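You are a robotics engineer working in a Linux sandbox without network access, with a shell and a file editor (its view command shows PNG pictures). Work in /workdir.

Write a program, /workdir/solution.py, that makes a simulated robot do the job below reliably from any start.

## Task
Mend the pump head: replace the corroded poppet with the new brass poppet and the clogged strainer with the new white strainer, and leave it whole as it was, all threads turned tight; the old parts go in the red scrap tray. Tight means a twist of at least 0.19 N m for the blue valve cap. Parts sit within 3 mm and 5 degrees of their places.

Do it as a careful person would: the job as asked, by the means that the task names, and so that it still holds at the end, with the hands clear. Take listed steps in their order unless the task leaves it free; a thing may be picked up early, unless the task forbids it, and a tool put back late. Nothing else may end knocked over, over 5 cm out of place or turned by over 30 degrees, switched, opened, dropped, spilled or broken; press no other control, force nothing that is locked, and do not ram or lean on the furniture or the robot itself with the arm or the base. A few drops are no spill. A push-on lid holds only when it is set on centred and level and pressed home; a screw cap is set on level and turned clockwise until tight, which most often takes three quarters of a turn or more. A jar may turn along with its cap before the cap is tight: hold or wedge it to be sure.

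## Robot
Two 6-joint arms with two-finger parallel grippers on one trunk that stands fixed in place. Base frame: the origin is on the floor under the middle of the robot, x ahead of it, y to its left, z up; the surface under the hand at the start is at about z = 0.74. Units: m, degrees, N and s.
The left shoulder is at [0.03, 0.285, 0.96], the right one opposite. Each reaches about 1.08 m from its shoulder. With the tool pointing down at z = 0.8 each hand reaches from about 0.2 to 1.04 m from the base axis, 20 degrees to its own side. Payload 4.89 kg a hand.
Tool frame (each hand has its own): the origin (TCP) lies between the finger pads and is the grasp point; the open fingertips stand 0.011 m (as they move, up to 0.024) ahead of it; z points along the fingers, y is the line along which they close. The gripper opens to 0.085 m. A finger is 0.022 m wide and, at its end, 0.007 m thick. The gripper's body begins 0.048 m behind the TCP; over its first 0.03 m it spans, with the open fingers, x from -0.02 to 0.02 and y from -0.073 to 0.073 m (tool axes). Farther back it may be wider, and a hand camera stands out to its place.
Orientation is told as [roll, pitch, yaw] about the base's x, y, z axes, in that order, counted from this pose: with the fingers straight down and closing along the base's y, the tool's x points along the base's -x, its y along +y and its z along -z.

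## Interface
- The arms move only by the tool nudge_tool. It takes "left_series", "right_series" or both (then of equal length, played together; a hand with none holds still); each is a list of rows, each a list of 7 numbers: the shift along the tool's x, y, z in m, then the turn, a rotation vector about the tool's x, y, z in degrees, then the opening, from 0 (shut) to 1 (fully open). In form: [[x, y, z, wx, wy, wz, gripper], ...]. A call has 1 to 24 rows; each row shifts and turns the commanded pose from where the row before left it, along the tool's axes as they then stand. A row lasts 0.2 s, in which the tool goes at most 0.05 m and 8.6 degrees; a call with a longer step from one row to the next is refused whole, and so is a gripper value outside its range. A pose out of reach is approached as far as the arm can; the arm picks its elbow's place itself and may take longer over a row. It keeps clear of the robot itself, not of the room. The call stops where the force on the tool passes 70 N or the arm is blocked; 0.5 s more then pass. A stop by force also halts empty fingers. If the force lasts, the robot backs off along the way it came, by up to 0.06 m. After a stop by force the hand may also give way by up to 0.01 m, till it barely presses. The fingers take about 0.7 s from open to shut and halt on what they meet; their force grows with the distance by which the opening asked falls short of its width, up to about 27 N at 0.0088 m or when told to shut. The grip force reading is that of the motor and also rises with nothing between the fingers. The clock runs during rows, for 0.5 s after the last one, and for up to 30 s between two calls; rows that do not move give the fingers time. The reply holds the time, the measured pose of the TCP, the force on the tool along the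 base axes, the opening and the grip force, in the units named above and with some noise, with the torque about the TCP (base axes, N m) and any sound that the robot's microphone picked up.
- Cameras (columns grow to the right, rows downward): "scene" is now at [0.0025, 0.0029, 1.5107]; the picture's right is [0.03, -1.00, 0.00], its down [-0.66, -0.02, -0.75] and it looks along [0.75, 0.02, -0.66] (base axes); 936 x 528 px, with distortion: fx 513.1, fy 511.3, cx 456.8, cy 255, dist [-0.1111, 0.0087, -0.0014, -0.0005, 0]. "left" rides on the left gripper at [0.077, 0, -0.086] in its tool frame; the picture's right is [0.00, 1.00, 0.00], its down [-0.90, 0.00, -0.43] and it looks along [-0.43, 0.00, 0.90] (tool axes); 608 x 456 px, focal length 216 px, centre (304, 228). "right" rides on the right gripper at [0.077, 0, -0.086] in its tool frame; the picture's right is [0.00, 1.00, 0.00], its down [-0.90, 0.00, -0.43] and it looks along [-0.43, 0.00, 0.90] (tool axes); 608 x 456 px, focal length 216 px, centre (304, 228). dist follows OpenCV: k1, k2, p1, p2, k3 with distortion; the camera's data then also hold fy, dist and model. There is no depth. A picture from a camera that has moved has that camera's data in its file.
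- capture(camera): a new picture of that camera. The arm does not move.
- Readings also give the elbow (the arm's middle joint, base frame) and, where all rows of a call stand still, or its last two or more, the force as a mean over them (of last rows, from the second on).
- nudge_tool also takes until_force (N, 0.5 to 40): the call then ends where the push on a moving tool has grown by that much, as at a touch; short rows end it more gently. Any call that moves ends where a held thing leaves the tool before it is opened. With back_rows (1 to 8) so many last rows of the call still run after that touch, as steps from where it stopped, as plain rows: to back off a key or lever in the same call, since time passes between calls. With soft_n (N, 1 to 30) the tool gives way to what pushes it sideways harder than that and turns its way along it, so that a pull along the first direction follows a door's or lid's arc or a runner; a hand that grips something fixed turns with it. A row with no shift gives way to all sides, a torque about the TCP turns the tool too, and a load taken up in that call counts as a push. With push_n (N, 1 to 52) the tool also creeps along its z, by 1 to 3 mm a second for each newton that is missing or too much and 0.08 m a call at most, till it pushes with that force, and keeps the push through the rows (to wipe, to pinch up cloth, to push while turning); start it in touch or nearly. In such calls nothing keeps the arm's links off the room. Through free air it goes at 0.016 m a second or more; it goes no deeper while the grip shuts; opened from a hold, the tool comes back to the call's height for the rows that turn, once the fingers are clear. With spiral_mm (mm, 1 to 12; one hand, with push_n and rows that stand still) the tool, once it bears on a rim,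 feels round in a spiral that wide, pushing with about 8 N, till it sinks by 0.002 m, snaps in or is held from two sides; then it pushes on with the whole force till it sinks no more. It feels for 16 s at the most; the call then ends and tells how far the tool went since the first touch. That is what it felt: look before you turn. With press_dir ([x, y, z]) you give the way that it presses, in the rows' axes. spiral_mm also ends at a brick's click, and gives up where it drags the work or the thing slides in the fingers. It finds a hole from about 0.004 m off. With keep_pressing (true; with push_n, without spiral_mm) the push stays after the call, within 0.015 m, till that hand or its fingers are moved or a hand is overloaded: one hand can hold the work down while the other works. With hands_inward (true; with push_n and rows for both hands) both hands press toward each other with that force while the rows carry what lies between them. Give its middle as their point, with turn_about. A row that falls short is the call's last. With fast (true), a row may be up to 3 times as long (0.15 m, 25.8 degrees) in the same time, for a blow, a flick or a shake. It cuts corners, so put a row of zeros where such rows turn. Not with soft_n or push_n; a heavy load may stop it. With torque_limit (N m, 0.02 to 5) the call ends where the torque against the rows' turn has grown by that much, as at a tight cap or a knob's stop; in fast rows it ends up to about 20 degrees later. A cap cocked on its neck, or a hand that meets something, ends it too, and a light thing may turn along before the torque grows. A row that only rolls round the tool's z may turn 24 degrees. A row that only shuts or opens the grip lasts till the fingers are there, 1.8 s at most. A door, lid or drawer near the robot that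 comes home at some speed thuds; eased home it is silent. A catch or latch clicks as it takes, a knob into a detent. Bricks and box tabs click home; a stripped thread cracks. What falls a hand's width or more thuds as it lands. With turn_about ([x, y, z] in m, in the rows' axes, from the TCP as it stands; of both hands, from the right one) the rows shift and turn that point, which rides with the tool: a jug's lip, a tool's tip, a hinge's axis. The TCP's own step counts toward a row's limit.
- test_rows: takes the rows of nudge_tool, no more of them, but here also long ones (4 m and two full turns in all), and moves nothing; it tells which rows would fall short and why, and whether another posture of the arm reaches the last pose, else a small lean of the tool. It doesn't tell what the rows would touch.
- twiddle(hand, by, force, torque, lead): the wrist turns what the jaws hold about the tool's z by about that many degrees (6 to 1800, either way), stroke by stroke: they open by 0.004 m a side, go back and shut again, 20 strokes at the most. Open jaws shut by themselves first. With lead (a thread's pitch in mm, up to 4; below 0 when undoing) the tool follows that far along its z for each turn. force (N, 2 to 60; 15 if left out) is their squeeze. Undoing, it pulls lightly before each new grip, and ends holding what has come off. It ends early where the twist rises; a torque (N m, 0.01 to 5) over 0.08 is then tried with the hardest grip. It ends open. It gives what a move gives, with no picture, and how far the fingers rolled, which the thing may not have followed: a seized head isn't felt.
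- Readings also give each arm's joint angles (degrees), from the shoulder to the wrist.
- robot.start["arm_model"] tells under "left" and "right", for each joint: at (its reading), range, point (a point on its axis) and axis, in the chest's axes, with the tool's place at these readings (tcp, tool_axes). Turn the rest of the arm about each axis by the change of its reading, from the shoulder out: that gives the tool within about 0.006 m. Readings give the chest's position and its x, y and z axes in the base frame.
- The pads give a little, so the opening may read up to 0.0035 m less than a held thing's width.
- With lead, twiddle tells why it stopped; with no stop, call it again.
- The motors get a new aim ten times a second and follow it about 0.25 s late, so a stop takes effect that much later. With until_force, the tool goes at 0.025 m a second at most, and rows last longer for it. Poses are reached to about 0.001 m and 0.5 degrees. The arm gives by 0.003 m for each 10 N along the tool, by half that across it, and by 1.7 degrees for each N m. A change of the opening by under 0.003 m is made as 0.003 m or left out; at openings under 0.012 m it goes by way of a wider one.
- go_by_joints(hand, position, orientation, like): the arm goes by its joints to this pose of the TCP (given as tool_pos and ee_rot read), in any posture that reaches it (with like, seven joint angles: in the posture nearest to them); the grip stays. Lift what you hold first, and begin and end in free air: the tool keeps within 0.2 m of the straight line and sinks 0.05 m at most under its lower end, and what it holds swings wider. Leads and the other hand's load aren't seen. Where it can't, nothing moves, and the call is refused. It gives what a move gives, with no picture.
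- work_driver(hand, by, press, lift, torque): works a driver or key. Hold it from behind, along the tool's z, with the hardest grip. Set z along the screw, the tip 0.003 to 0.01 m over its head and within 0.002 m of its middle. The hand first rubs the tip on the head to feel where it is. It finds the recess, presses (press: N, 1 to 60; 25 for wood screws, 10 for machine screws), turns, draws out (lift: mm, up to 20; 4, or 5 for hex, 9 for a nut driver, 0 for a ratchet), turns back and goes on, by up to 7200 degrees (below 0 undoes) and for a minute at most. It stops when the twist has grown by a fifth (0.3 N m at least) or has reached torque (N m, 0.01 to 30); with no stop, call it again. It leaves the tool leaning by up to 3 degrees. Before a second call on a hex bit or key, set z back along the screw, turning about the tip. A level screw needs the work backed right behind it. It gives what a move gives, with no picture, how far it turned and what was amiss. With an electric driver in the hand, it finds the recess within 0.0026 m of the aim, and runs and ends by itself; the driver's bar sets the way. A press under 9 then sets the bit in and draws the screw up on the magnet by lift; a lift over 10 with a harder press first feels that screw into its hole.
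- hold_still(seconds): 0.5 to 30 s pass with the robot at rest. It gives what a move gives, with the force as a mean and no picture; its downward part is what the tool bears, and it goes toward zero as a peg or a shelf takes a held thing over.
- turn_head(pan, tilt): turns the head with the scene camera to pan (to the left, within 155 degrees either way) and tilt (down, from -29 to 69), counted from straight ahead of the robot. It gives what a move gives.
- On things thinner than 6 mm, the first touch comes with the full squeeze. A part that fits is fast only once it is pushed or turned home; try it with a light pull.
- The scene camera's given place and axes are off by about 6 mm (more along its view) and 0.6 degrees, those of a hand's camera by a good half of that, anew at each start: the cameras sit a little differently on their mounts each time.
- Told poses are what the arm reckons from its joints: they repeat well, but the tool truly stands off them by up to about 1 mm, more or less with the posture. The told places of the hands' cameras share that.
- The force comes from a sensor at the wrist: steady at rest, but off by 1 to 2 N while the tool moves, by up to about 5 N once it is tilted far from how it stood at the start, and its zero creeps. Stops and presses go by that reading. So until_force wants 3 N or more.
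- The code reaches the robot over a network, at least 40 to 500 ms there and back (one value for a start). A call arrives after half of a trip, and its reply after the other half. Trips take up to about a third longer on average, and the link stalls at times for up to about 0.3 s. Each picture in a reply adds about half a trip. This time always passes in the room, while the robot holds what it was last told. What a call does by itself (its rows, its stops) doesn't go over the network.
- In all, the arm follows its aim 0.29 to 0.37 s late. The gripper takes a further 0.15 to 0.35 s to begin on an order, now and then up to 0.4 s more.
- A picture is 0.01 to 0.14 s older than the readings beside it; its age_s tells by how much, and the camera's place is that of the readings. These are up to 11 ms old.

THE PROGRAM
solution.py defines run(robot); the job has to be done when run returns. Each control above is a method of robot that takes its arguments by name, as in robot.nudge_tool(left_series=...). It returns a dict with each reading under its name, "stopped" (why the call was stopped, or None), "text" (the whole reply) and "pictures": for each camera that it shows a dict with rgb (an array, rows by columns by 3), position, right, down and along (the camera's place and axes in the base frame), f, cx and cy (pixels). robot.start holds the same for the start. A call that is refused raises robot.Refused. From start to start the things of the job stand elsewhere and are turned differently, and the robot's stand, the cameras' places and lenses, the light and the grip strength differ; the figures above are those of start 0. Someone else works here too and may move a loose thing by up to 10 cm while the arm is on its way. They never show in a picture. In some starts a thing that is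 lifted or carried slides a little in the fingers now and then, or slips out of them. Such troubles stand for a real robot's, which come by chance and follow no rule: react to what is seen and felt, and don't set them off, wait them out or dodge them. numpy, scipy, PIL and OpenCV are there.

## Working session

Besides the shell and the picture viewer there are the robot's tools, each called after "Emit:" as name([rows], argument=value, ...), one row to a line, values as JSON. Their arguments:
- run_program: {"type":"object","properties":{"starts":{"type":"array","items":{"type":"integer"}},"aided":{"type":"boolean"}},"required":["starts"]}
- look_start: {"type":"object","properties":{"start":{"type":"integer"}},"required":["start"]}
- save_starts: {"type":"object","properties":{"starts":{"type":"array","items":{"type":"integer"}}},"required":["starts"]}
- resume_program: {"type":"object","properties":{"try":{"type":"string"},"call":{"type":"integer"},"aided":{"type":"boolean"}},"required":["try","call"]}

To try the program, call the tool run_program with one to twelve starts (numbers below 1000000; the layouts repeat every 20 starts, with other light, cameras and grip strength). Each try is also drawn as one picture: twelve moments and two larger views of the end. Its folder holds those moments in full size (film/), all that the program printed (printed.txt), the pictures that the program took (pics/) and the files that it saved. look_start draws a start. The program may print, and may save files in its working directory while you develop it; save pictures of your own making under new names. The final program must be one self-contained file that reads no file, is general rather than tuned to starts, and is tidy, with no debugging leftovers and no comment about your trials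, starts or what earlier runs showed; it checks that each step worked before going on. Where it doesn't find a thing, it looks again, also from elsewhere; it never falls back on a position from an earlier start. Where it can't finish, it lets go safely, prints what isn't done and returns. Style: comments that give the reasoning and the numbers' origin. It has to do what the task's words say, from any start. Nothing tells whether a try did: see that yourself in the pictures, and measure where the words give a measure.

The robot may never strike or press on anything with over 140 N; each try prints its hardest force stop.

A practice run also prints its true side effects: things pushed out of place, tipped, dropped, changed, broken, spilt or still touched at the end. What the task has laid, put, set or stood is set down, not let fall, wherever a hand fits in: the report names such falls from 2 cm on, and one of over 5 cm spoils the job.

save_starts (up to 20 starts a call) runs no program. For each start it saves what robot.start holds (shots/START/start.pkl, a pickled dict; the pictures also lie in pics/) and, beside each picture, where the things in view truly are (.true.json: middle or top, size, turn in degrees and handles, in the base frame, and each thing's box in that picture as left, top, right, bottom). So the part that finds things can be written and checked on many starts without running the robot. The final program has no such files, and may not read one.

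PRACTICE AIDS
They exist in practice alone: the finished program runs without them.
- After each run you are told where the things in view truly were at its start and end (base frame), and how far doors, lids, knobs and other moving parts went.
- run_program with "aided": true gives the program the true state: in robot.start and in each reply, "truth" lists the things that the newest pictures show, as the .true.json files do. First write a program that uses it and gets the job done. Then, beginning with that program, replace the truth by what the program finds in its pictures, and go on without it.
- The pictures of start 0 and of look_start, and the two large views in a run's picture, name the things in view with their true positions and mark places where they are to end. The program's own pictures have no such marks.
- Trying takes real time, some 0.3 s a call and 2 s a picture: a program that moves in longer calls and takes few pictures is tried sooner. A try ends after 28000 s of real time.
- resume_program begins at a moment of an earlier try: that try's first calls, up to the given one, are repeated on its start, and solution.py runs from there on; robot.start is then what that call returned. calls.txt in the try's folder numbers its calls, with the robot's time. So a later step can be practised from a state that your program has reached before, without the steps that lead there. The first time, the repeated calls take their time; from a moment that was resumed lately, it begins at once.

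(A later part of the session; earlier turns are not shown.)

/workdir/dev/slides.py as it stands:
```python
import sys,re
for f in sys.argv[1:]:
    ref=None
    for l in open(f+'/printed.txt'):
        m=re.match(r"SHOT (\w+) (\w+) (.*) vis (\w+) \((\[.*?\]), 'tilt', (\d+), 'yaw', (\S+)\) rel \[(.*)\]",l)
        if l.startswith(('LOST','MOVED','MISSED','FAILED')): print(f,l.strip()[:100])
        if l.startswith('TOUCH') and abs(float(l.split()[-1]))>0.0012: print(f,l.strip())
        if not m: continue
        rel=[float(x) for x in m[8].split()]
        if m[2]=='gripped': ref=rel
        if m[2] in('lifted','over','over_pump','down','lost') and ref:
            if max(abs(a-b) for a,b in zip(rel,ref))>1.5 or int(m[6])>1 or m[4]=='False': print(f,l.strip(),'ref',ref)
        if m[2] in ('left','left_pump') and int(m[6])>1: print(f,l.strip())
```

Emit:
run_program(starts=[2,3,4,5,7,8,10,12], aided=true)

```text
start 2: the program ran to its end; ended at 444 s after 267 calls; force stops 0; side effects: none; picture: runs/009_start2/film.png
truly, at the start (base frame, m): brass poppet middle [0.732, 0.16, 0.76], turned 56.0 degrees; white strainer middle [0.781, 0.103, 0.763], turned 72.0 degrees; blue valve cap middle [0.89, 0.15, 0.881], turned -90.0 degrees; red scrap tray top [0.92, -0.12, 0.744], turned -90.0 degrees
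truly, at the end (base frame, m): blue valve cap middle [0.89, 0.15, 0.881], turned 3.0 degrees; corroded poppet middle [0.921, -0.089, 0.764], turned -90.0 degrees; clogged strainer middle [0.919, -0.155, 0.767], turned -83.0 degrees; red scrap tray top [0.92, -0.12, 0.744], turned -90.0 degrees
 op 0.0575 35.2 
  419.1 left cmd [0.8904 0.1484 0.8901] got [0.8905, 0.1483, 0.8891] [0.0, -0.1, -45.6] F [4.5, 4.2, 0.5] Tz 0.17 op 0.0575 33.9 
  420.6 left cmd [0.8904 0.1484 0.8901] got [0.8905, 0.1483, 0.8891] [0.0, -0.1, -45.9] F [1.5, 2.1, 0.4] Tz 0.12 op 0.0575 34.4 
  421.7 left cmd [0.8904 0.1484 0.8901] got [0.8906, 0.1482, 0.8891] [-0.1, -0.1, -46.7] F [-0.7, -1.1, 0.3] Tz 0.02 op 0.0575 34.6 
  423.1 left cmd [0.8904 0.1484 0.8901] got [0.8907, 0.1481, 0.8891] [-0.1, -0.1, -47.0] F [0.0, -1.1, 0.3] Tz -0.08 op 0.0575 34.2 
  424.2 left cmd [0.8904 0.1484 0.8901] got [0.8907, 0.148, 0.8892] [0.1, 0.0, -47.8] F [2.0, 3.3, 0.8] Tz 0.2 op 0.0575 34.0 
  425.6 left cmd [0.8904 0.1484 0.8901] got [0.8908, 0.1479, 0.8892] [0.0, -0.1, -48.0] F [4.9, 2.9, 0.6] Tz 0.08 op 0.0575 34.2 
  426.7 left cmd [0.8904 0.1484 0.8901] got [0.8909, 0.1479, 0.8893] [-0.1, -0.1, -48.8] F [-5.2, -4.5, -0.1] Tz 0.04 op 0.0575 33.8 
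  428.4 left cmd [0.8904 0.1484 0.8901] got [0.8909, 0.1478, 0.8893] [-0.1, -0.1, -49.0] F [-5.6, -5.1, -0.1] Tz -0.13 op 0.0573 34.1 
  429.5 left cmd [0.8904 0.1484 0.8901] got [0.8909, 0.1478, 0.8894] [0.0, -0.2, -49.8] F [3.9, 0.5, 0.7] Tz 0.12 op 0.0573 33.7 
  431.0 left cmd [0.8904 0.1484 0.8901] got [0.891, 0.1478, 0.8894] [-0.1, -0.2, -50.1] F [1.0, -1.6, 0.3] Tz 0.04 op 0.0573 33.5 
  432.0 left cmd [0.8904 0.1484 0.8901] got [0.891, 0.1477, 0.8894] [-0.1, -0.3, -50.8] F [2.8, -1.0, 0.2] Tz 0.21 op 0.0573 33.3 
  433.5 left cmd [0.8904 0.1484 0.8901] got [0.891, 0.1478, 0.8893] [-0.2, -0.3, -51.2] F [-6.3, -8.6, 1.0] Tz -0.18 op 0.0573 33.0 
  434.5 left cmd [0.8904 0.1484 0.8901] got [0.891, 0.1477, 0.8893] [-0.2, -0.2, -51.6] F [-2.6, -6.1, 0.0] Tz -0.09 op 0.0573 33.1 
  436.4 left cmd [0.8904 0.1484 0.8901] got [0.891, 0.1477, 0.8892] [-0.2, -0.3, -51.8] F [-0.4, -0.2, 0.1] Tz -0.01 op 0.0853 0.2 
  437.7 left cmd [0.8904 0.1484 0.9401] got [0.8902, 0.1487, 0.9397] [-0.2, -0.3, -51.8] F [-0.4, -0.3, 0.1] Tz -0.01 op 0.0853 0.0 
  439.1 left cmd [0.8904 0.1484 0.9401] got [0.8902, 0.1487, 0.9399] [-0.2, -0.3, 0.5] F [-0.5, -0.1, 0.0] Tz -0.01 op 0.0853 0.1 
SHOT left done blue valve cap vis True ([0.89, 0.15, 0.881], 'tilt', 0, 'yaw', 3.0) rel [ 0.5  1.5 58.9]
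  444.0 left cmd [0.5  0.42 1.  ] got [0.4979, 0.417, 1.0004] [0.1, -0.1, 0.3] F [0.0, -0.4, 0.2] Tz -0.01 op 0.0853 0.1 
DONE
leaflet {'name': 'leaflet', 'centre': [1.174, 0.276, 0.873], 'size': [0.42, 0.193, 0.265], 'yaw': -84.0, 'tilt': 0, 'foot_top_z': [0.74, 1.005]}

start 3: the program ran to its end; ended at 393 s after 277 calls; force stops 0; side effects: none; picture: runs/009_start3/film.png
truly, at the start (base frame, m): brass poppet middle [0.733, 0.068, 0.76], turned -102.0 degrees; white strainer middle [0.799, 0.37, 0.763], turned 96.0 degrees; blue valve cap middle [0.84, 0.05, 0.881], turned -90.0 degrees; red scrap tray top [0.87, -0.22, 0.744], turned -90.0 degrees
truly, at the end (base frame, m): blue valve cap middle [0.84, 0.05, 0.881], turned 2.0 degrees; corroded poppet middle [0.87, -0.19, 0.764], turned -82.0 degrees; clogged strainer middle [0.87, -0.256, 0.767], turned -90.0 degrees; red scrap tray top [0.87, -0.22, 0.744], turned -90.0 degrees
, -40.5] F [-0.3, -0.1, -0.1] Tz 0.18 op 0.0575 38.5 
  372.3 left cmd [0.8405 0.05   0.8907] got [0.8405, 0.05, 0.8907] [0.1, 0.1, -41.6] F [0.0, -0.1, 0.1] Tz 0.17 op 0.0575 39.1 
  373.6 left cmd [0.8405 0.05   0.8907] got [0.8405, 0.05, 0.8907] [0.0, 0.1, -41.6] F [-0.2, -0.1, 0.7] Tz 0.17 op 0.0575 39.5 
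  374.4 left cmd [0.8405 0.05   0.8907] got [0.8405, 0.05, 0.8907] [0.0, 0.1, -42.3] F [0.0, -0.3, -0.2] Tz 0.18 op 0.0575 38.8 
  375.7 left cmd [0.8405 0.05   0.8907] got [0.8405, 0.05, 0.8907] [0.0, 0.1, -42.3] F [-0.2, -0.2, 0.1] Tz 0.16 op 0.0575 39.6 
  376.5 left cmd [0.8405 0.05   0.8907] got [0.8405, 0.05, 0.8906] [0.0, 0.1, -43.6] F [-0.2, -0.3, -0.2] Tz 0.19 op 0.0575 39.2 
  377.8 left cmd [0.8405 0.05   0.8907] got [0.8405, 0.05, 0.8906] [0.0, 0.1, -43.6] F [-0.1, -0.2, -0.3] Tz 0.18 op 0.0575 38.7 
  378.6 left cmd [0.8405 0.05   0.8907] got [0.8405, 0.05, 0.8906] [-0.1, 0.1, -44.3] F [-0.1, -0.3, -0.5] Tz 0.21 op 0.0575 39.0 
  379.9 left cmd [0.8405 0.05   0.8907] got [0.8405, 0.05, 0.8906] [-0.1, 0.1, -44.3] F [-0.1, 0.0, 0.1] Tz 0.19 op 0.0575 39.3 
  380.7 left cmd [0.8405 0.05   0.8907] got [0.8405, 0.05, 0.8906] [-0.1, 0.1, -45.5] F [-0.1, -0.4, 0.1] Tz 0.24 op 0.0575 39.6 
  382.0 left cmd [0.8405 0.05   0.8907] got [0.8405, 0.05, 0.8906] [-0.1, 0.1, -45.5] F [-0.1, -0.1, 0.0] Tz 0.2 op 0.0575 39.5 
  382.8 left cmd [0.8405 0.05   0.8907] got [0.8405, 0.05, 0.8906] [-0.1, 0.2, -46.1] F [-0.2, 0.0, 0.4] Tz 0.25 op 0.0575 39.5 
  384.1 left cmd [0.8405 0.05   0.8907] got [0.8405, 0.05, 0.8906] [-0.1, 0.2, -46.2] F [-0.3, -0.5, 0.2] Tz 0.24 op 0.0575 38.9 
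  384.9 left cmd [0.8405 0.05   0.8907] got [0.8405, 0.05, 0.8906] [-0.2, 0.2, -47.3] F [-0.3, -0.1, 0.1] Tz 0.24 op 0.0575 39.3 
  386.4 left cmd [0.8405 0.05   0.8907] got [0.8404, 0.05, 0.8907] [0.2, -0.2, -47.8] F [-0.2, 0.0, 0.0] Tz 0.02 op 0.0853 0.0 
  387.4 left cmd [0.8405 0.05   0.9407] got [0.8403, 0.05, 0.9401] [0.2, -0.2, -47.8] F [-0.2, -0.1, -0.7] Tz 0.02 op 0.0853 0.1 
  388.7 left cmd [0.8405 0.05   0.9407] got [0.8405, 0.0501, 0.9403] [0.0, 0.0, 0.6] F [-0.1, -0.2, -0.2] Tz 0.02 op 0.0853 0.0 
SHOT left done blue valve cap vis True ([0.84, 0.05, 0.881], 'tilt', 0, 'yaw', 2.0) rel [ 0.5 -0.1 59.3]
  393.3 left cmd [0.5  0.42 1.  ] got [0.4979, 0.4176, 0.9999] [0.0, 0.0, 0.3] F [0.3, -0.3, 0.0] Tz 0.02 op 0.0853 0.1 
DONE
leaflet {'name': 'leaflet', 'centre': [1.165, 0.174, 0.873], 'size': [0.42, 0.193, 0.265], 'yaw': -82.0, 'tilt': 0, 'foot_top_z': [0.74, 1.005]}

start 4: the program ran to its end; ended at 401 s after 273 calls; force stops 0; side effects: none; picture: runs/009_start4/film.png
truly, at the start (base frame, m): brass poppet middle [0.849, 0.082, 0.76], turned -12.0 degrees; white strainer middle [0.928, 0.082, 0.763], turned -63.0 degrees; blue valve cap middle [0.84, -0.05, 0.881], turned -90.0 degrees; red scrap tray top [0.87, -0.32, 0.744], turned -90.0 degrees; red scrap tray middle [0.87, -0.32, 0.757], turned -90.0 degrees
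truly, at the end (base frame, m): brass poppet middle [0.84, -0.05, 0.872], turned 72.0 degrees; white strainer middle [0.839, -0.05, 0.875], turned -61.0 degrees; blue valve cap middle [0.84, -0.05, 0.881], turned -2.0 degrees; corroded poppet middle [0.872, -0.288, 0.764], turned -90.0 degrees; clogged strainer middle [0.87, -0.354, 0.767], turned -90.0 degrees; red scrap tray top [0.87, -0.32, 0.744], turned -90.0 degrees
.0513, 0.8917] [-0.2, 0.0, -45.1] F [-0.3, -0.3, 0.1] Tz 0.23 op 0.0581 33.7 
  380.3 right cmd [ 0.8399 -0.0513  0.8917] got [0.8399, -0.0513, 0.8917] [-0.2, 0.0, -46.0] F [-0.5, -0.6, 0.3] Tz 0.24 op 0.0581 33.4 
  381.6 right cmd [ 0.8399 -0.0513  0.8917] got [0.8399, -0.0513, 0.8917] [-0.2, 0.0, -46.0] F [-0.4, -0.5, 0.3] Tz 0.22 op 0.0581 33.6 
  382.5 right cmd [ 0.8399 -0.0513  0.8917] got [0.8399, -0.0513, 0.8917] [-0.2, 0.0, -47.1] F [0.3, -0.1, 0.7] Tz 0.27 op 0.0581 33.3 
  383.8 right cmd [ 0.8399 -0.0513  0.8917] got [0.8399, -0.0513, 0.8917] [-0.2, 0.0, -47.1] F [0.2, -0.2, 0.6] Tz 0.26 op 0.0581 33.6 
  384.6 right cmd [ 0.8399 -0.0513  0.8917] got [0.8399, -0.0513, 0.8917] [-0.2, 0.0, -47.7] F [0.3, -0.1, 0.0] Tz 0.27 op 0.0581 32.8 
  385.9 right cmd [ 0.8399 -0.0513  0.8917] got [0.8399, -0.0513, 0.8917] [-0.3, 0.0, -47.7] F [0.0, -0.1, 0.3] Tz 0.25 op 0.0581 34.1 
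  386.8 right cmd [ 0.8399 -0.0513  0.8917] got [0.8399, -0.0513, 0.8917] [-0.3, 0.1, -48.8] F [0.2, -0.2, 0.1] Tz 0.3 op 0.0581 34.1 
  388.1 right cmd [ 0.8399 -0.0513  0.8917] got [0.8399, -0.0513, 0.8917] [-0.3, 0.1, -48.8] F [0.2, -0.2, 0.4] Tz 0.26 op 0.0581 32.9 
  389.0 right cmd [ 0.8399 -0.0513  0.8917] got [0.8399, -0.0513, 0.8917] [-0.3, 0.1, -49.9] F [0.0, 0.1, 0.5] Tz 0.3 op 0.0581 33.2 
  390.3 right cmd [ 0.8399 -0.0513  0.8917] got [0.8399, -0.0513, 0.8917] [-0.3, 0.1, -49.9] F [-0.1, -0.1, 0.6] Tz 0.27 op 0.0581 33.6 
  391.1 right cmd [ 0.8399 -0.0513  0.8917] got [0.8399, -0.0513, 0.8917] [-0.3, 0.1, -50.9] F [0.0, -0.2, 0.3] Tz 0.31 op 0.0581 33.8 
  392.4 right cmd [ 0.8399 -0.0513  0.8917] got [0.8399, -0.0514, 0.8917] [-0.3, 0.1, -50.9] F [0.2, 0.0, 0.2] Tz 0.31 op 0.0581 33.6 
  393.7 right cmd [ 0.8399 -0.0513  0.8917] got [0.8399, -0.0513, 0.8916] [-0.3, 0.1, -51.4] F [-0.2, -0.3, 0.5] Tz 0.03 op 0.0848 0.1 
  394.8 right cmd [ 0.8399 -0.0513  0.9417] got [0.8398, -0.0513, 0.9414] [-0.2, 0.1, -51.4] F [0.1, -0.1, -0.1] Tz 0.01 op 0.0848 0.1 
  396.1 right cmd [ 0.8399 -0.0513  0.9417] got [0.8399, -0.0512, 0.9414] [0.0, 0.0, 0.7] F [0.3, -0.4, 0.2] Tz 0.03 op 0.0848 0.1 
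SHOT right done blue valve cap vis True ([0.84, -0.05, 0.881], 'tilt', 0, 'yaw', -2.0) rel [-0.1  1.2 60.4]
  400.8 right cmd [ 0.5  -0.42  1.  ] got [0.5034, -0.4234, 0.999] [0.1, -0.1, 0.5] F [0.2, -0.4, -0.1] Tz 0.02 op 0.0848 0.1 
DONE
leaflet {'name': 'leaflet', 'centre': [1.152, -0.147, 0.873], 'size': [0.42, 0.193, 0.265], 'yaw': -104.0, 'tilt': 0, 'foot_top_z': [0.74, 1.005]}

start 5: the program ran to its end; ended at 475 s after 268 calls; force stops 0; side effects: none; picture: runs/009_start5/film.png
truly, at the start (base frame, m): brass poppet middle [0.858, 0.23, 0.76], turned -49.0 degrees; white strainer middle [0.734, 0.099, 0.763], turned -177.0 degrees; blue valve cap middle [0.84, 0.05, 0.881], turned -90.0 degrees; red scrap tray top [0.87, -0.22, 0.744], turned -90.0 degrees
truly, at the end (base frame, m): blue valve cap middle [0.84, 0.05, 0.881], turned -1.0 degrees; corroded poppet middle [0.871, -0.19, 0.764], turned -90.0 degrees; clogged strainer middle [0.87, -0.255, 0.767], turned -90.0 degrees; red scrap tray top [0.87, -0.22, 0.744], turned -90.0 degrees
-0.7] Tz 0.17 op 0.058 26.5 
  447.9 left cmd [0.8407 0.0482 0.8906] got [0.8407, 0.0482, 0.8905] [-0.2, -0.4, -44.7] F [0.9, 1.1, -0.5] Tz 0.19 op 0.058 26.9 
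  449.5 left cmd [0.8407 0.0482 0.8906] got [0.8407, 0.0482, 0.8905] [-0.2, -0.4, -44.7] F [0.7, 1.1, -0.7] Tz 0.18 op 0.058 26.1 
  450.6 left cmd [0.8407 0.0482 0.8906] got [0.8407, 0.0482, 0.8905] [-0.2, -0.4, -45.9] F [1.2, 0.7, -0.7] Tz 0.19 op 0.058 26.2 
  452.2 left cmd [0.8407 0.0482 0.8906] got [0.8407, 0.0482, 0.8905] [-0.2, -0.3, -45.9] F [1.2, 1.0, -0.5] Tz 0.18 op 0.058 27.5 
  453.4 left cmd [0.8407 0.0482 0.8906] got [0.8407, 0.0482, 0.8905] [-0.2, -0.3, -46.9] F [0.7, 0.8, -0.4] Tz 0.21 op 0.058 25.5 
  455.0 left cmd [0.8407 0.0482 0.8906] got [0.8407, 0.0482, 0.8905] [-0.2, -0.3, -46.9] F [0.6, 0.9, -0.3] Tz 0.19 op 0.058 26.0 
  456.2 left cmd [0.8407 0.0482 0.8906] got [0.8407, 0.0481, 0.8905] [-0.2, -0.3, -47.5] F [0.4, 0.5, 0.1] Tz 0.21 op 0.058 26.5 
  457.7 left cmd [0.8407 0.0482 0.8906] got [0.8407, 0.0481, 0.8905] [-0.2, -0.3, -47.6] F [0.6, 0.5, 0.1] Tz 0.21 op 0.058 26.4 
  458.9 left cmd [0.8407 0.0482 0.8906] got [0.8407, 0.0481, 0.8905] [-0.2, -0.3, -48.6] F [0.8, 0.6, -0.7] Tz 0.23 op 0.058 26.4 
  460.5 left cmd [0.8407 0.0482 0.8906] got [0.8407, 0.0481, 0.8905] [-0.2, -0.3, -48.6] F [0.8, 0.4, -0.6] Tz 0.23 op 0.058 26.7 
  461.7 left cmd [0.8407 0.0482 0.8906] got [0.8407, 0.0481, 0.8905] [-0.2, -0.3, -49.8] F [0.9, 0.8, -1.0] Tz 0.24 op 0.058 26.2 
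  463.2 left cmd [0.8407 0.0482 0.8906] got [0.8407, 0.0481, 0.8905] [-0.2, -0.3, -49.8] F [0.9, 0.7, -0.8] Tz 0.23 op 0.058 26.4 
  464.4 left cmd [0.8407 0.0482 0.8906] got [0.8407, 0.0481, 0.8905] [-0.2, -0.3, -50.7] F [0.8, 1.0, -0.1] Tz 0.25 op 0.058 26.2 
  466.2 left cmd [0.8407 0.0482 0.8906] got [0.8407, 0.0481, 0.8905] [-0.2, -0.3, -51.2] F [0.7, 1.3, -0.1] Tz -0.03 op 0.0848 0.2 
  467.6 left cmd [0.8407 0.0482 0.9406] got [0.8405, 0.0481, 0.9406] [-0.2, -0.3, -51.2] F [1.4, 1.2, -0.5] Tz -0.01 op 0.0848 0.1 
  469.2 left cmd [0.8407 0.0482 0.9406] got [0.8406, 0.0479, 0.9406] [-0.3, -0.3, 1.2] F [1.2, 0.5, -1.0] Tz -0.03 op 0.0848 0.1 
SHOT left done blue valve cap vis True ([0.84, 0.05, 0.881], 'tilt', 0, 'yaw', -1.0) rel [ 0.9  2.4 59.6]
  474.5 left cmd [0.5  0.42 1.  ] got [0.493, 0.4137, 1.0] [0.0, -0.2, 1.1] F [0.6, -0.2, -0.5] Tz -0.02 op 0.0848 0.1 
DONE
leaflet {'name': 'leaflet', 'centre': [1.123, 0.168, 0.873], 'size': [0.42, 0.193, 0.265], 'yaw': -80.0, 'tilt': 0, 'foot_top_z': [0.74, 1.005]}

start 7: the program ran to its end; ended at 413 s after 227 calls; force stops 0; side effects: none; picture: runs/009_start7/film.png
truly, at the start (base frame, m): brass poppet middle [0.665, -0.004, 0.76], turned 114.0 degrees; white strainer middle [0.73, 0.133, 0.763], turned 137.0 degrees; blue valve cap middle [0.84, 0.0, 0.881], turned -90.0 degrees; red scrap tray top [0.87, -0.27, 0.744], turned -90.0 degrees; red scrap tray middle [0.87, -0.27, 0.757], turned -90.0 degrees
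truly, at the end (base frame, m): brass poppet middle [0.84, 0.0, 0.872], turned 116.0 degrees; white strainer middle [0.839, -0.001, 0.875], turned 137.0 degrees; blue valve cap middle [0.84, 0.0, 0.881], turned -1.0 degrees; corroded poppet middle [0.869, -0.242, 0.764], turned -90.0 degrees; clogged strainer middle [0.87, -0.305, 0.767], turned -90.0 degrees; red scrap tray top [0.87, -0.27, 0.744], turned -90.0 degrees
1 26.8 
  386.4 right cmd [8.393e-01 7.000e-04 8.906e-01] got [0.8393, 0.0007, 0.8906] [0.2, 0.3, -44.5] F [0.5, -0.5, -0.1] Tz 0.2 op 0.0581 26.4 
  387.6 right cmd [8.393e-01 7.000e-04 8.906e-01] got [0.8393, 0.0007, 0.8906] [0.2, 0.3, -45.6] F [0.9, -0.3, 0.2] Tz 0.2 op 0.0581 27.0 
  389.2 right cmd [8.393e-01 7.000e-04 8.906e-01] got [0.8393, 0.0007, 0.8906] [0.2, 0.3, -45.6] F [1.0, -0.5, -0.1] Tz 0.19 op 0.0581 26.3 
  390.4 right cmd [8.393e-01 7.000e-04 8.906e-01] got [0.8393, 0.0008, 0.8906] [0.2, 0.3, -46.4] F [0.1, -1.3, 0.1] Tz 0.24 op 0.0581 26.8 
  392.0 right cmd [8.393e-01 7.000e-04 8.906e-01] got [0.8393, 0.0008, 0.8906] [0.2, 0.2, -46.4] F [0.1, -1.2, 0.0] Tz 0.23 op 0.0581 26.3 
  393.2 right cmd [8.393e-01 7.000e-04 8.906e-01] got [0.8393, 0.0008, 0.8906] [0.2, 0.2, -47.5] F [-0.2, -0.4, 0.0] Tz 0.23 op 0.0581 26.6 
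  394.9 right cmd [8.393e-01 7.000e-04 8.906e-01] got [0.8393, 0.0008, 0.8906] [0.2, 0.2, -47.5] F [-0.4, -0.2, 0.3] Tz 0.21 op 0.0581 26.9 
  396.1 right cmd [8.393e-01 7.000e-04 8.906e-01] got [0.8393, 0.0008, 0.8906] [0.2, 0.2, -48.6] F [-0.2, -0.1, 0.0] Tz 0.27 op 0.0581 26.8 
  397.8 right cmd [8.393e-01 7.000e-04 8.906e-01] got [0.8393, 0.0008, 0.8906] [0.2, 0.2, -48.6] F [-0.2, -0.1, 0.0] Tz 0.24 op 0.0581 27.1 
  399.0 right cmd [8.393e-01 7.000e-04 8.906e-01] got [0.8393, 0.0008, 0.8906] [0.2, 0.2, -49.3] F [-0.7, -0.6, -0.1] Tz 0.27 op 0.0581 26.4 
  400.6 right cmd [8.393e-01 7.000e-04 8.906e-01] got [0.8393, 0.0008, 0.8906] [0.2, 0.2, -49.3] F [-0.6, -0.5, -0.5] Tz 0.23 op 0.0581 26.6 
  401.8 right cmd [8.393e-01 7.000e-04 8.906e-01] got [0.8393, 0.0008, 0.8905] [0.3, 0.2, -50.3] F [-0.4, -0.4, 0.1] Tz 0.27 op 0.0581 27.1 
  403.6 right cmd [8.393e-01 7.000e-04 8.906e-01] got [0.8393, 0.0008, 0.8905] [0.3, 0.2, -50.8] F [-0.1, 0.0, -0.4] Tz 0.0 op 0.0847 0.0 
  405.0 right cmd [8.393e-01 7.000e-04 9.406e-01] got [0.8394, 0.0009, 0.9399] [0.3, 0.2, -50.8] F [-0.5, -0.5, -0.7] Tz -0.02 op 0.0847 0.0 
  406.6 right cmd [8.393e-01 7.000e-04 9.406e-01] got [0.8397, 0.0009, 0.941] [0.4, 0.1, 0.8] F [-0.2, -1.0, -0.7] Tz -0.01 op 0.0847 0.1 
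SHOT right done blue valve cap vis True ([0.84, 0.0, 0.881], 'tilt', 0, 'yaw', -1.0) rel [-0.4 -1.3 60. ]
  412.5 right cmd [ 0.5  -0.42  1.  ] got [0.5045, -0.4234, 1.0004] [-0.1, 0.0, 0.6] F [-0.3, -0.4, 0.7] Tz 0.0 op 0.0847 0.1 
DONE
leaflet {'name': 'leaflet', 'centre': [1.181, 0.064, 0.873], 'size': [0.42, 0.193, 0.265], 'yaw': -76.0, 'tilt': 0, 'foot_top_z': [0.74, 1.005]}

start 8: the program ran to its end; ended at 402 s after 269 calls; force stops 0; side effects: none; picture: runs/009_start8/film.png
truly, at the start (base frame, m): brass poppet middle [0.884, 0.236, 0.76], turned 8.0 degrees; white strainer middle [0.799, 0.2, 0.763], turned 32.0 degrees; blue valve cap middle [0.84, 0.0, 0.881], turned -90.0 degrees; red scrap tray top [0.87, -0.27, 0.744], turned -90.0 degrees; red scrap tray middle [0.87, -0.27, 0.757], turned -90.0 degrees
truly, at the end (base frame, m): white strainer middle [0.839, 0.0, 0.875], turned 33.0 degrees; blue valve cap middle [0.84, 0.0, 0.881], turned -1.0 degrees; corroded poppet middle [0.87, -0.24, 0.764], turned -90.0 degrees; clogged strainer middle [0.871, -0.304, 0.767], turned -90.0 degrees; red scrap tray top [0.87, -0.27, 0.744], turned -90.0 degrees
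0.8401, -0.0007, 0.8892] [-0.3, -0.1, -45.9] F [-0.2, 0.6, 0.1] Tz 0.19 op 0.0577 41.7 
  381.6 right cmd [ 8.401e-01 -7.000e-04  8.892e-01] got [0.8401, -0.0007, 0.8892] [-0.3, -0.1, -46.9] F [0.0, -0.1, 0.2] Tz 0.23 op 0.0577 41.3 
  382.9 right cmd [ 8.401e-01 -7.000e-04  8.892e-01] got [0.8401, -0.0007, 0.8892] [-0.3, -0.1, -47.0] F [0.2, 0.2, 0.1] Tz 0.22 op 0.0577 41.1 
  383.8 right cmd [ 8.401e-01 -7.000e-04  8.892e-01] got [0.8401, -0.0007, 0.8892] [-0.3, -0.1, -47.6] F [0.2, 0.0, 0.1] Tz 0.23 op 0.0577 41.5 
  385.2 right cmd [ 8.401e-01 -7.000e-04  8.892e-01] got [0.8401, -0.0007, 0.8892] [-0.4, 0.0, -47.6] F [0.3, -0.1, 0.3] Tz 0.22 op 0.0577 41.2 
  386.1 right cmd [ 8.401e-01 -7.000e-04  8.892e-01] got [0.8401, -0.0007, 0.8892] [-0.4, 0.0, -48.7] F [0.0, -0.4, 0.3] Tz 0.25 op 0.0577 41.5 
  387.5 right cmd [ 8.401e-01 -7.000e-04  8.892e-01] got [0.8401, -0.0007, 0.8892] [-0.4, 0.0, -48.7] F [0.2, -0.5, 0.3] Tz 0.23 op 0.0577 41.4 
  388.4 right cmd [ 8.401e-01 -7.000e-04  8.892e-01] got [0.8401, -0.0007, 0.8892] [-0.4, 0.0, -49.7] F [0.3, -0.4, 0.7] Tz 0.26 op 0.0577 41.4 
  389.8 right cmd [ 8.401e-01 -7.000e-04  8.892e-01] got [0.8401, -0.0007, 0.8892] [-0.4, 0.0, -49.8] F [0.3, -0.4, 0.6] Tz 0.24 op 0.0577 41.9 
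  390.7 right cmd [ 8.401e-01 -7.000e-04  8.892e-01] got [0.8401, -0.0007, 0.8892] [-0.4, 0.0, -50.8] F [0.1, -0.1, 0.3] Tz 0.28 op 0.0577 41.6 
  392.1 right cmd [ 8.401e-01 -7.000e-04  8.892e-01] got [0.8401, -0.0007, 0.8892] [-0.4, 0.0, -50.8] F [-0.1, -0.1, 0.3] Tz 0.23 op 0.0577 41.2 
  393.0 right cmd [ 8.401e-01 -7.000e-04  8.892e-01] got [0.8401, -0.0007, 0.8891] [-0.4, 0.0, -51.6] F [0.2, -0.3, 0.4] Tz 0.29 op 0.0577 41.1 
  394.4 right cmd [ 8.401e-01 -7.000e-04  8.892e-01] got [0.8401, -0.0007, 0.8891] [-0.4, 0.0, -52.2] F [0.2, -0.1, 0.8] Tz 0.0 op 0.0853 0.0 
  395.5 right cmd [ 8.401e-01 -7.000e-04  9.392e-01] got [0.8404, -0.0004, 0.9389] [-0.2, 0.0, -52.2] F [-0.3, -0.4, -0.1] Tz 0.0 op 0.0853 0.1 
  396.9 right cmd [ 8.401e-01 -7.000e-04  9.392e-01] got [0.8405, -0.0004, 0.9391] [-0.1, 0.0, 1.4] F [0.1, 0.2, 0.0] Tz -0.01 op 0.0853 0.0 
SHOT right done blue valve cap vis True ([0.84, 0.0, 0.881], 'tilt', 0, 'yaw', -1.0) rel [ 0.5  0.5 58.1]
  402.0 right cmd [ 0.5  -0.42  1.  ] got [0.5089, -0.4276, 0.9996] [0.0, -0.1, 1.4] F [-0.1, -0.1, -0.2] Tz 0.01 op 0.0853 0.0 
DONE
leaflet {'name': 'leaflet', 'centre': [1.098, 0.123, 0.873], 'size': [0.42, 0.193, 0.265], 'yaw': -85.0, 'tilt': 0, 'foot_top_z': [0.74, 1.005]}

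start 10: the program ran to its end; ended at 374 s after 245 calls; force stops 0; side effects: none; picture: runs/009_start10/film.png
truly, at the start (base frame, m): brass poppet middle [0.871, 0.24, 0.76], turned -47.0 degrees; white strainer middle [0.71, -0.084, 0.763], turned -89.0 degrees; blue valve cap middle [0.84, 0.0, 0.881], turned -90.0 degrees; red scrap tray top [0.87, -0.27, 0.744], turned -90.0 degrees
truly, at the end (base frame, m): brass poppet middle [0.84, 0.0, 0.872], turned -47.0 degrees; white strainer middle [0.839, 0.0, 0.875], turned -89.0 degrees; blue valve cap middle [0.84, 0.0, 0.881], turned -1.0 degrees; corroded poppet middle [0.87, -0.24, 0.764], turned -96.0 degrees; clogged strainer middle [0.87, -0.305, 0.767], turned -90.0 degrees; red scrap tray top [0.87, -0.27, 0.744], turned -90.0 degrees
0576 41.5 
  352.2 right cmd [8.393e-01 6.000e-04 8.900e-01] got [0.8393, 0.0006, 0.8899] [0.2, 0.3, -45.7] F [0.0, -0.1, -0.7] Tz 0.19 op 0.0576 41.2 
  353.1 right cmd [8.393e-01 6.000e-04 8.900e-01] got [0.8393, 0.0006, 0.8899] [0.2, 0.3, -46.9] F [0.2, 0.1, -0.3] Tz 0.22 op 0.0576 41.4 
  354.5 right cmd [8.393e-01 6.000e-04 8.900e-01] got [0.8393, 0.0006, 0.8899] [0.3, 0.3, -46.9] F [-0.4, 0.0, -0.4] Tz 0.2 op 0.0576 41.1 
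  355.4 right cmd [8.393e-01 6.000e-04 8.900e-01] got [0.8393, 0.0006, 0.8899] [0.3, 0.3, -47.7] F [-0.2, 0.0, -0.4] Tz 0.24 op 0.0576 41.0 
  356.8 right cmd [8.393e-01 6.000e-04 8.900e-01] got [0.8393, 0.0006, 0.8899] [0.3, 0.3, -47.8] F [-0.4, -0.1, -0.6] Tz 0.24 op 0.0576 41.0 
  357.7 right cmd [8.393e-01 6.000e-04 8.900e-01] got [0.8393, 0.0007, 0.8899] [0.3, 0.2, -48.9] F [0.0, -0.3, -0.2] Tz 0.24 op 0.0576 41.6 
  359.1 right cmd [8.393e-01 6.000e-04 8.900e-01] got [0.8393, 0.0007, 0.8899] [0.3, 0.2, -48.9] F [-0.2, -0.3, -0.4] Tz 0.25 op 0.0576 41.1 
  360.0 right cmd [8.393e-01 6.000e-04 8.900e-01] got [0.8393, 0.0007, 0.8899] [0.3, 0.2, -49.5] F [-0.2, 0.0, -0.2] Tz 0.26 op 0.0576 41.0 
  361.3 right cmd [8.393e-01 6.000e-04 8.900e-01] got [0.8393, 0.0007, 0.8899] [0.3, 0.2, -49.5] F [-0.1, -0.4, -0.2] Tz 0.25 op 0.0576 42.3 
  362.4 right cmd [8.393e-01 6.000e-04 8.900e-01] got [0.8393, 0.0007, 0.8899] [0.3, 0.2, -50.7] F [-0.3, 0.3, 0.1] Tz 0.27 op 0.0576 41.3 
  363.8 right cmd [8.393e-01 6.000e-04 8.900e-01] got [0.8393, 0.0007, 0.8899] [0.3, 0.2, -50.8] F [-0.3, 0.5, -0.1] Tz 0.23 op 0.0576 41.4 
  364.7 right cmd [8.393e-01 6.000e-04 8.900e-01] got [0.8393, 0.0007, 0.8899] [0.3, 0.2, -51.7] F [-2.7, -1.0, -0.5] Tz 0.29 op 0.0576 41.2 
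  366.1 right cmd [8.393e-01 6.000e-04 8.900e-01] got [0.8393, 0.0007, 0.8898] [0.3, 0.2, -52.3] F [0.2, 0.2, -0.2] Tz 0.01 op 0.0851 0.1 
  367.2 right cmd [8.393e-01 6.000e-04 9.400e-01] got [0.8396, 0.0008, 0.9389] [0.3, 0.2, -52.3] F [-0.4, 0.3, -0.4] Tz 0.0 op 0.0851 0.1 
  368.5 right cmd [8.393e-01 6.000e-04 9.400e-01] got [0.84, 0.0009, 0.9396] [0.4, 0.1, 0.4] F [0.0, 0.3, -0.5] Tz 0.0 op 0.0851 0.1 
SHOT right done blue valve cap vis True ([0.84, 0.0, 0.881], 'tilt', 0, 'yaw', -1.0) rel [-0.1 -1.3 58.6]
  373.8 right cmd [ 0.5  -0.42  1.  ] got [0.5017, -0.4206, 1.0011] [-0.1, 0.0, 0.2] F [0.0, 0.6, -0.4] Tz 0.01 op 0.0851 0.1 
DONE
leaflet {'name': 'leaflet', 'centre': [1.158, -0.029, 0.873], 'size': [0.42, 0.193, 0.265], 'yaw': -79.0, 'tilt': 0, 'foot_top_z': [0.74, 1.005]}

start 12: the program ran to its end; ended at 390 s after 250 calls; force stops 0; side effects: none; picture: runs/009_start12/film.png
truly, at the start (base frame, m): brass poppet middle [0.686, 0.04, 0.76], turned 128.0 degrees; white strainer middle [0.952, 0.145, 0.763], turned 143.0 degrees; blue valve cap middle [0.84, -0.1, 0.881], turned -90.0 degrees; red scrap tray top [0.87, -0.37, 0.744], turned -90.0 degrees
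truly, at the end (base frame, m): white strainer middle [0.84, -0.1, 0.875], turned 144.0 degrees; blue valve cap middle [0.84, -0.1, 0.881], turned -1.0 degrees; corroded poppet middle [0.87, -0.34, 0.764], turned -90.0 degrees; clogged strainer middle [0.87, -0.405, 0.767], turned -90.0 degrees; red scrap tray top [0.87, -0.37, 0.744], turned -90.0 degrees; red scrap tray middle [0.87, -0.37, 0.757], turned -90.0 degrees
  0.8903] got [0.8409, -0.101, 0.8903] [0.3, 0.1, -46.2] F [0.2, 0.7, -0.5] Tz 0.21 op 0.0577 21.5 
  367.7 right cmd [ 0.8409 -0.101   0.8903] got [0.8408, -0.101, 0.8903] [0.3, 0.1, -46.2] F [0.0, 0.4, -0.6] Tz 0.19 op 0.0577 21.5 
  368.7 right cmd [ 0.8409 -0.101   0.8903] got [0.8408, -0.101, 0.8903] [0.4, 0.1, -46.9] F [0.5, 0.1, -0.4] Tz 0.22 op 0.0577 21.2 
  370.1 right cmd [ 0.8409 -0.101   0.8903] got [0.8408, -0.101, 0.8902] [0.4, 0.1, -46.9] F [0.1, 0.1, -0.6] Tz 0.18 op 0.0577 20.6 
  371.1 right cmd [ 0.8409 -0.101   0.8903] got [0.8408, -0.101, 0.8902] [0.5, 0.1, -48.1] F [0.1, 0.6, -0.2] Tz 0.23 op 0.0577 21.5 
  372.5 right cmd [ 0.8409 -0.101   0.8903] got [0.8408, -0.101, 0.8902] [0.5, 0.2, -48.2] F [0.1, 0.3, -0.2] Tz 0.18 op 0.0577 21.8 
  373.5 right cmd [ 0.8409 -0.101   0.8903] got [0.8407, -0.1009, 0.8902] [0.4, 0.0, -48.8] F [-0.2, 0.6, 0.0] Tz 0.22 op 0.0577 21.6 
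  374.9 right cmd [ 0.8409 -0.101   0.8903] got [0.8407, -0.1009, 0.8902] [0.4, 0.0, -48.8] F [-0.2, 0.5, 0.2] Tz 0.2 op 0.0577 21.9 
  375.9 right cmd [ 0.8409 -0.101   0.8903] got [0.8407, -0.1009, 0.8903] [0.4, 0.1, -49.9] F [0.8, 1.3, -0.6] Tz 0.24 op 0.0577 21.4 
  377.5 right cmd [ 0.8409 -0.101   0.8903] got [0.8407, -0.1009, 0.8903] [0.4, 0.1, -50.0] F [0.9, 1.1, -0.3] Tz 0.22 op 0.0577 21.5 
  378.5 right cmd [ 0.8409 -0.101   0.8903] got [0.8407, -0.1009, 0.8903] [0.4, 0.1, -51.0] F [0.9, 0.7, -0.6] Tz 0.26 op 0.0577 21.4 
  379.9 right cmd [ 0.8409 -0.101   0.8903] got [0.8407, -0.1009, 0.8903] [0.4, 0.2, -51.0] F [0.7, 0.7, -0.4] Tz 0.25 op 0.0577 21.3 
  380.9 right cmd [ 0.8409 -0.101   0.8903] got [0.8406, -0.1008, 0.8903] [0.4, 0.2, -52.2] F [0.4, 0.5, -0.4] Tz 0.27 op 0.0577 21.6 
  382.5 right cmd [ 0.8409 -0.101   0.8903] got [0.8406, -0.1008, 0.8903] [0.4, 0.2, -52.7] F [0.5, 0.8, -0.7] Tz 0.0 op 0.0848 0.1 
  383.7 right cmd [ 0.8409 -0.101   0.9403] got [0.8408, -0.101, 0.9404] [0.5, 0.2, -52.7] F [0.5, 0.2, -1.2] Tz -0.01 op 0.0848 0.0 
  385.1 right cmd [ 0.8409 -0.101   0.9403] got [0.8409, -0.1008, 0.9402] [0.3, -0.1, 0.8] F [-0.5, 0.9, -1.0] Tz -0.01 op 0.0848 0.1 
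SHOT right done blue valve cap vis True ([0.84, -0.1, 0.881], 'tilt', 0, 'yaw', -1.0) rel [ 1.   0.5 59.2]
  389.8 right cmd [ 0.5  -0.42  1.  ] got [0.5042, -0.4238, 0.9996] [0.3, -0.2, 0.7] F [0.6, 1.5, -0.2] Tz 0.0 op 0.0848 0.0 
DONE
leaflet {'name': 'leaflet', 'centre': [1.053, -0.223, 0.873], 'size': [0.42, 0.193, 0.265], 'yaw': -91.0, 'tilt': 0, 'foot_top_z': [0.74, 1.005]}
```

```bash
cd /workdir; python3 dev/slides.py runs/009_start* | cut -c1-200; grep -h -o "\[['\"].*" runs/009_start*/printed.txt | cut -c1-70 | sed 's/row [0-9]*/row N/' | sort | uniq -c; for s in runs/009*; do grep TURNED $s/printed.txt | tail -1; done | cut -c1-60 | tr '\n' ' '
```

```text
runs/009_start2 SHOT left over clogged strainer vis True ([0.78, -0.108, 0.815], 'tilt', 0, 'yaw', -83.0) rel [-0.4  1.2 15.3] ref [-0.5, 1.2, 17.4]
runs/009_start2 SHOT left down clogged strainer vis True ([0.78, -0.108, 0.764], 'tilt', 0, 'yaw', -83.0) rel [-0.9  1.2 14.9] ref [-0.5, 1.2, 17.4]
runs/009_start2 MOVED clogged strainer 0.061846584384264915
runs/009_start3 TOUCH brass poppet 0.0031
runs/009_start3 TOUCH white strainer 0.0039
runs/009_start4 SHOT right over corroded poppet vis True ([0.873, -0.288, 0.795], 'tilt', 1, 'yaw', -90.0) rel [-0.8  2.1 39. ] ref [0.2, 1.8, 20.0]
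runs/009_start4 TOUCH corroded poppet 0.0195
runs/009_start4 SHOT right down corroded poppet vis True ([0.872, -0.288, 0.764], 'tilt', 1, 'yaw', -90.0) rel [-0.2  1.4 39.5] ref [0.2, 1.8, 20.0]
runs/009_start4 TOUCH brass poppet 0.0049
runs/009_start4 TOUCH white strainer 0.0049
runs/009_start5 TOUCH brass poppet 0.0033
runs/009_start5 TOUCH white strainer 0.003
runs/009_start7 TOUCH brass poppet 0.0051
runs/009_start8 TOUCH brass poppet 0.0045
     28 ['stopped in row N (left hand): the force on the tool changed by as m
      2 ['stopped in row N (left hand): the force on the tool changed by as mu
      3 ['stopped in row N (left hand): the torque grew by the amount asked; 
     38 ['stopped in row N (right hand): the force on the tool changed by as 
      8 ['stopped in row N (right hand): the force on the tool changed by as m
      5 ['stopped in row N (right hand): the torque grew by the amount asked;
TURNED 194.50108528543552 1064.501328131831 TURNED 195.20037486320408 1065.2012696144684 TURNED 194.40048580939447 1064.4002435357177 TURNED 190.20043877731337 1060.202145538056 TURNED 194.99887802429222 1064.9935025516615 TURNED 194.29966327124535 1064.2929352497902 TURNED 193.701084984511 1063.7013272580675 TURNED 195.4004858157744 1065.4002435420975 
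```

```bash
cd /workdir; for s in 3 4 5 7 8 10 12 2; do echo == $s; grep -E "SHOT \w+ (down|left_pump) (brass|white|valve)|^TOUCH (brass|white|valve)" runs/009_start$s/printed.txt | awk '/TOUCH/{t=$NF} /down/{d=$0} /left_pump/{print t, "|", d; print "      ",$0}' | sed 's/SHOT [a-z]* //; s/vis True//; s/.tilt.,/t/; s/.yaw.*) rel/rel/' ; done; grep -B12 -A6 "TOUCH corroded poppet 0.0195" runs/009_start4/printed.txt | cut -c1-180
```

```text
== 3
0.0031 | down brass poppet  ([0.84, 0.049, 0.876], t 0, rel [ 0.2 -0.6 19.1]
       left_pump brass poppet  ([0.84, 0.05, 0.872], t 0, rel [ 0.1  0.3 73.5]
-0.0006 | down valve spring  ([0.839, 0.05, 0.878], t 0, rel [ 0.8 -0.1 14.4]
       left_pump valve spring  ([0.839, 0.05, 0.878], t 0, rel [ 0.8  0.2 64.4]
0.0039 | down white strainer  ([0.839, 0.05, 0.88], t 0, rel [ 0.2 -0.4 15.9]
       left_pump white strainer  ([0.84, 0.05, 0.875], t 0, rel [-0.7 -0.2 71.3]
== 4
0.0049 | down brass poppet  ([0.839, -0.049, 0.877], t 0, rel [ 0.7  1.8 19.9]
       left_pump brass poppet  ([0.84, -0.05, 0.872], t 0, rel [ 0.2  0.5 75.4]
0.0 | down valve spring  ([0.841, -0.049, 0.878], t 0, rel [-1.4  0.9 15. ]
       left_pump valve spring  ([0.841, -0.049, 0.878], t 0, rel [-1.3 -0.1 65. ]
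0.0049 | down white strainer  ([0.84, -0.049, 0.88], t 0, rel [-0.3  1.2 16.9]
       left_pump white strainer  ([0.839, -0.051, 0.875], t 0, rel [ 0.6 -0.7 71.9]
== 5
0.0033 | down brass poppet  ([0.84, 0.05, 0.876], t 0, rel [ 0.2  0.7 19.3]
       left_pump brass poppet  ([0.84, 0.05, 0.872], t 0, rel [-0.5  1.  73.9]
-0.0004 | down valve spring  ([0.84, 0.051, 0.878], t 0, rel [-0.3  1.3 14.6]
       left_pump valve spring  ([0.84, 0.051, 0.878], t 0, rel [-0.1  0.9 64.5]
0.003 | down white strainer  ([0.84, 0.051, 0.879], t 0, rel [-0.2  1.3 16. ]
       left_pump white strainer  ([0.84, 0.05, 0.875], t 0, rel [ 0.3 -0.6 71.4]
== 7
0.0051 | down brass poppet  ([0.841, 0.0, 0.877], t 0, rel [-0.7 -0.2 20.1]
       left_pump brass poppet  ([0.84, 0.0, 0.872], t 0, rel [ 0.5 -0.4 75.8]
0.0005 | down valve spring  ([0.84, -0.001, 0.878], t 0, rel [ 0.2 -0.3 15.5]
       left_pump valve spring  ([0.84, -0.001, 0.878], t 0, rel [ 0.1 -0.6 65.5]
0.0002 | down white strainer  ([0.839, -0.001, 0.876], t 0, rel [ 0.7 -0.9 16.2]
       left_pump white strainer  ([0.839, -0.001, 0.875], t 0, rel [ 0.7 -1.  66.9]
== 8
0.0045 | down brass poppet  ([0.84, 0.0, 0.876], t 0, rel [ 0.7 -0.1 20.5]
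       left_pump brass poppet  ([0.84, 0.0, 0.872], t 0, rel [ 0.3 -0.5 74.6]
-0.0005 | down valve spring  ([0.84, 0.0, 0.878], t 0, rel [-0.3  0.7 14.5]
       left_pump valve spring  ([0.84, 0.0, 0.878], t 0, rel [-0.9  0.4 64.2]
-0.0002 | down white strainer  ([0.839, 0.0, 0.876], t 0, rel [ 0.7  0.6 15.8]
       left_pump white strainer  ([0.839, 0.0, 0.875], t 0, rel [ 1.   0.7 66.5]
== 10
0.0004 | down brass poppet  ([0.84, 0.0, 0.872], t 0, rel [-0.4 -0.5 20.4]
       left_pump brass poppet  ([0.84, 0.0, 0.872], t 0, rel [-0.2 -0.7 70.4]
-0.0002 | down valve spring  ([0.84, -0.001, 0.878], t 0, rel [-0.2 -0.5 14.8]
       left_pump valve spring  ([0.84, -0.001, 0.878], t 0, rel [-0.1 -0.7 65.2]
0.0003 | down white strainer  ([0.839, 0.0, 0.875], t 0, rel [ 1.1  0.2 17.3]
       left_pump white strainer  ([0.839, 0.0, 0.875], t 0, rel [ 1.9 -0.2 67.5]
== 12
0.0003 | down brass poppet  ([0.84, -0.099, 0.872], t 0, rel [ 0.   1.1 20.3]
       left_pump brass poppet  ([0.84, -0.1, 0.872], t 0, rel [ 0.4  0.6 69.9]
-0.0001 | down valve spring  ([0.84, -0.1, 0.878], t 0, rel [ 0.2  0.5 14.9]
       left_pump valve spring  ([0.84, -0.1, 0.878], t 0, rel [ 0.1 -0.1 65.1]
0.0 | down white strainer  ([0.84, -0.1, 0.875], t 0, rel [ 0.6  0.6 17. ]
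       left_pump white strainer  ([0.84, -0.1, 0.875], t 0, rel [ 1.   0.4 66.9]
== 2
-0.0002 | down brass poppet  ([0.89, 0.151, 0.872], t 0, rel [-0.3  1.3 19.8]
       left_pump brass poppet  ([0.89, 0.151, 0.872], t 0, rel [-0.4  1.3 69.7]
-0.0001 | down valve spring  ([0.89, 0.151, 0.878], t 0, rel [ 0.1  0.9 14.9]
       left_pump valve spring  ([0.89, 0.151, 0.878], t 0, rel [ 0.   0.7 64.9]
-0.0001 | down white strainer  ([0.89, 0.151, 0.875], t 0, rel [ 0.1  1.5 16.9]
       left_pump white strainer  ([0.89, 0.151, 0.875], t 0, rel [ 0.1  1.4 66.9]
  142.0 right cmd [ 0.8389 -0.0507  0.9313] got [0.8402, -0.0505, 0.9315] [-0.1, 0.1, 0.0] F [-0.1, -0.4, -0.2] Tz 0.0 op 0.0356 0.0 
SHOT right hover_pump corroded poppet vis True ([0.84, -0.05, 0.872], 'tilt', 0, 'yaw', -90.0) rel [ 0.1  0.6 59.5]
  144.7 right cmd [ 0.8389 -0.0507  0.8913] got [0.8402, -0.0506, 0.8919] [-0.1, 0.1, 0.0] F [-0.1, -0.1, 0.2] Tz 0.02 op 0.0356 0.0 
SHOT right around corroded poppet vis True ([0.84, -0.05, 0.872], 'tilt', 0, 'yaw', -90.0) rel [ 0.2  0.6 19.9]
  146.3 right cmd [ 0.8389 -0.0507  0.8913] got [0.8402, -0.0508, 0.892] [-0.1, 0.1, 0.0] F [-0.2, -0.7, 0.4] Tz 0.02 op 0.0119 33.3 
SHOT right gripped corroded poppet vis True ([0.84, -0.049, 0.872], 'tilt', 1, 'yaw', -90.0) rel [ 0.2  1.8 20. ]
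  147.8 right cmd [ 0.8389 -0.0507  0.914 ] got [0.8398, -0.0505, 0.914] [-0.1, 0.1, 0.0] F [-0.6, -0.5, -0.9] Tz 0.0 op 0.0119 34.0 
SHOT right lifted corroded poppet vis True ([0.84, -0.049, 0.894], 'tilt', 1, 'yaw', -90.0) rel [-0.2  1.5 20. ]
  150.9 right cmd [ 0.87  -0.29   0.834] got [0.8723, -0.29, 0.834] [-0.1, 0.1, 0.0] F [-0.4, 0.0, -0.7] Tz 0.03 op 0.0119 33.9 
SHOT right over corroded poppet vis True ([0.873, -0.288, 0.795], 'tilt', 1, 'yaw', -90.0) rel [-0.8  2.1 39. ]
  152.9 right cmd [ 0.87  -0.29   0.804] got [0.8718, -0.2893, 0.804] [-0.1, 0.1, 0.0] F [-0.3, -0.2, -0.3] Tz 0.0 op 0.0119 33.7 
  154.0 right cmd [ 0.87  -0.29   0.774] got [0.8719, -0.2893, 0.8035] [-0.1, 0.1, 0.0] F [-0.2, -0.2, 0.5] Tz 0.01 op 0.0119 34.1 ['stopped in row 2 (right hand): the force on the
TOUCH corroded poppet 0.0195
SHOT right down corroded poppet vis True ([0.872, -0.288, 0.764], 'tilt', 1, 'yaw', -90.0) rel [-0.2  1.4 39.5]
  155.6 right cmd [ 0.8719 -0.2893  0.8035] got [0.8719, -0.2893, 0.8035] [-0.1, 0.1, 0.0] F [-0.3, 0.0, 0.4] Tz 0.02 op 0.037 0.0 
  157.1 right cmd [ 0.8719 -0.2893  0.8535] got [0.8719, -0.2893, 0.8534] [-0.1, 0.1, 0.0] F [-0.1, -0.3, -0.2] Tz 0.01 op 0.037 0.0 
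SHOT right left corroded poppet vis True ([0.872, -0.288, 0.764], 'tilt', 0, 'yaw', -90.0) rel [-0.3  1.5 89.4]
  160.0 right cmd [ 0.84 -0.05  0.9 ] got [0.8392, -0.05, 0.9004] [-0.1, 0.0, 0.0] F [0.1, -0.9, 0.0] Tz 0.01 op 0.0848 0.0 
CARRY brass poppet pump 0
```

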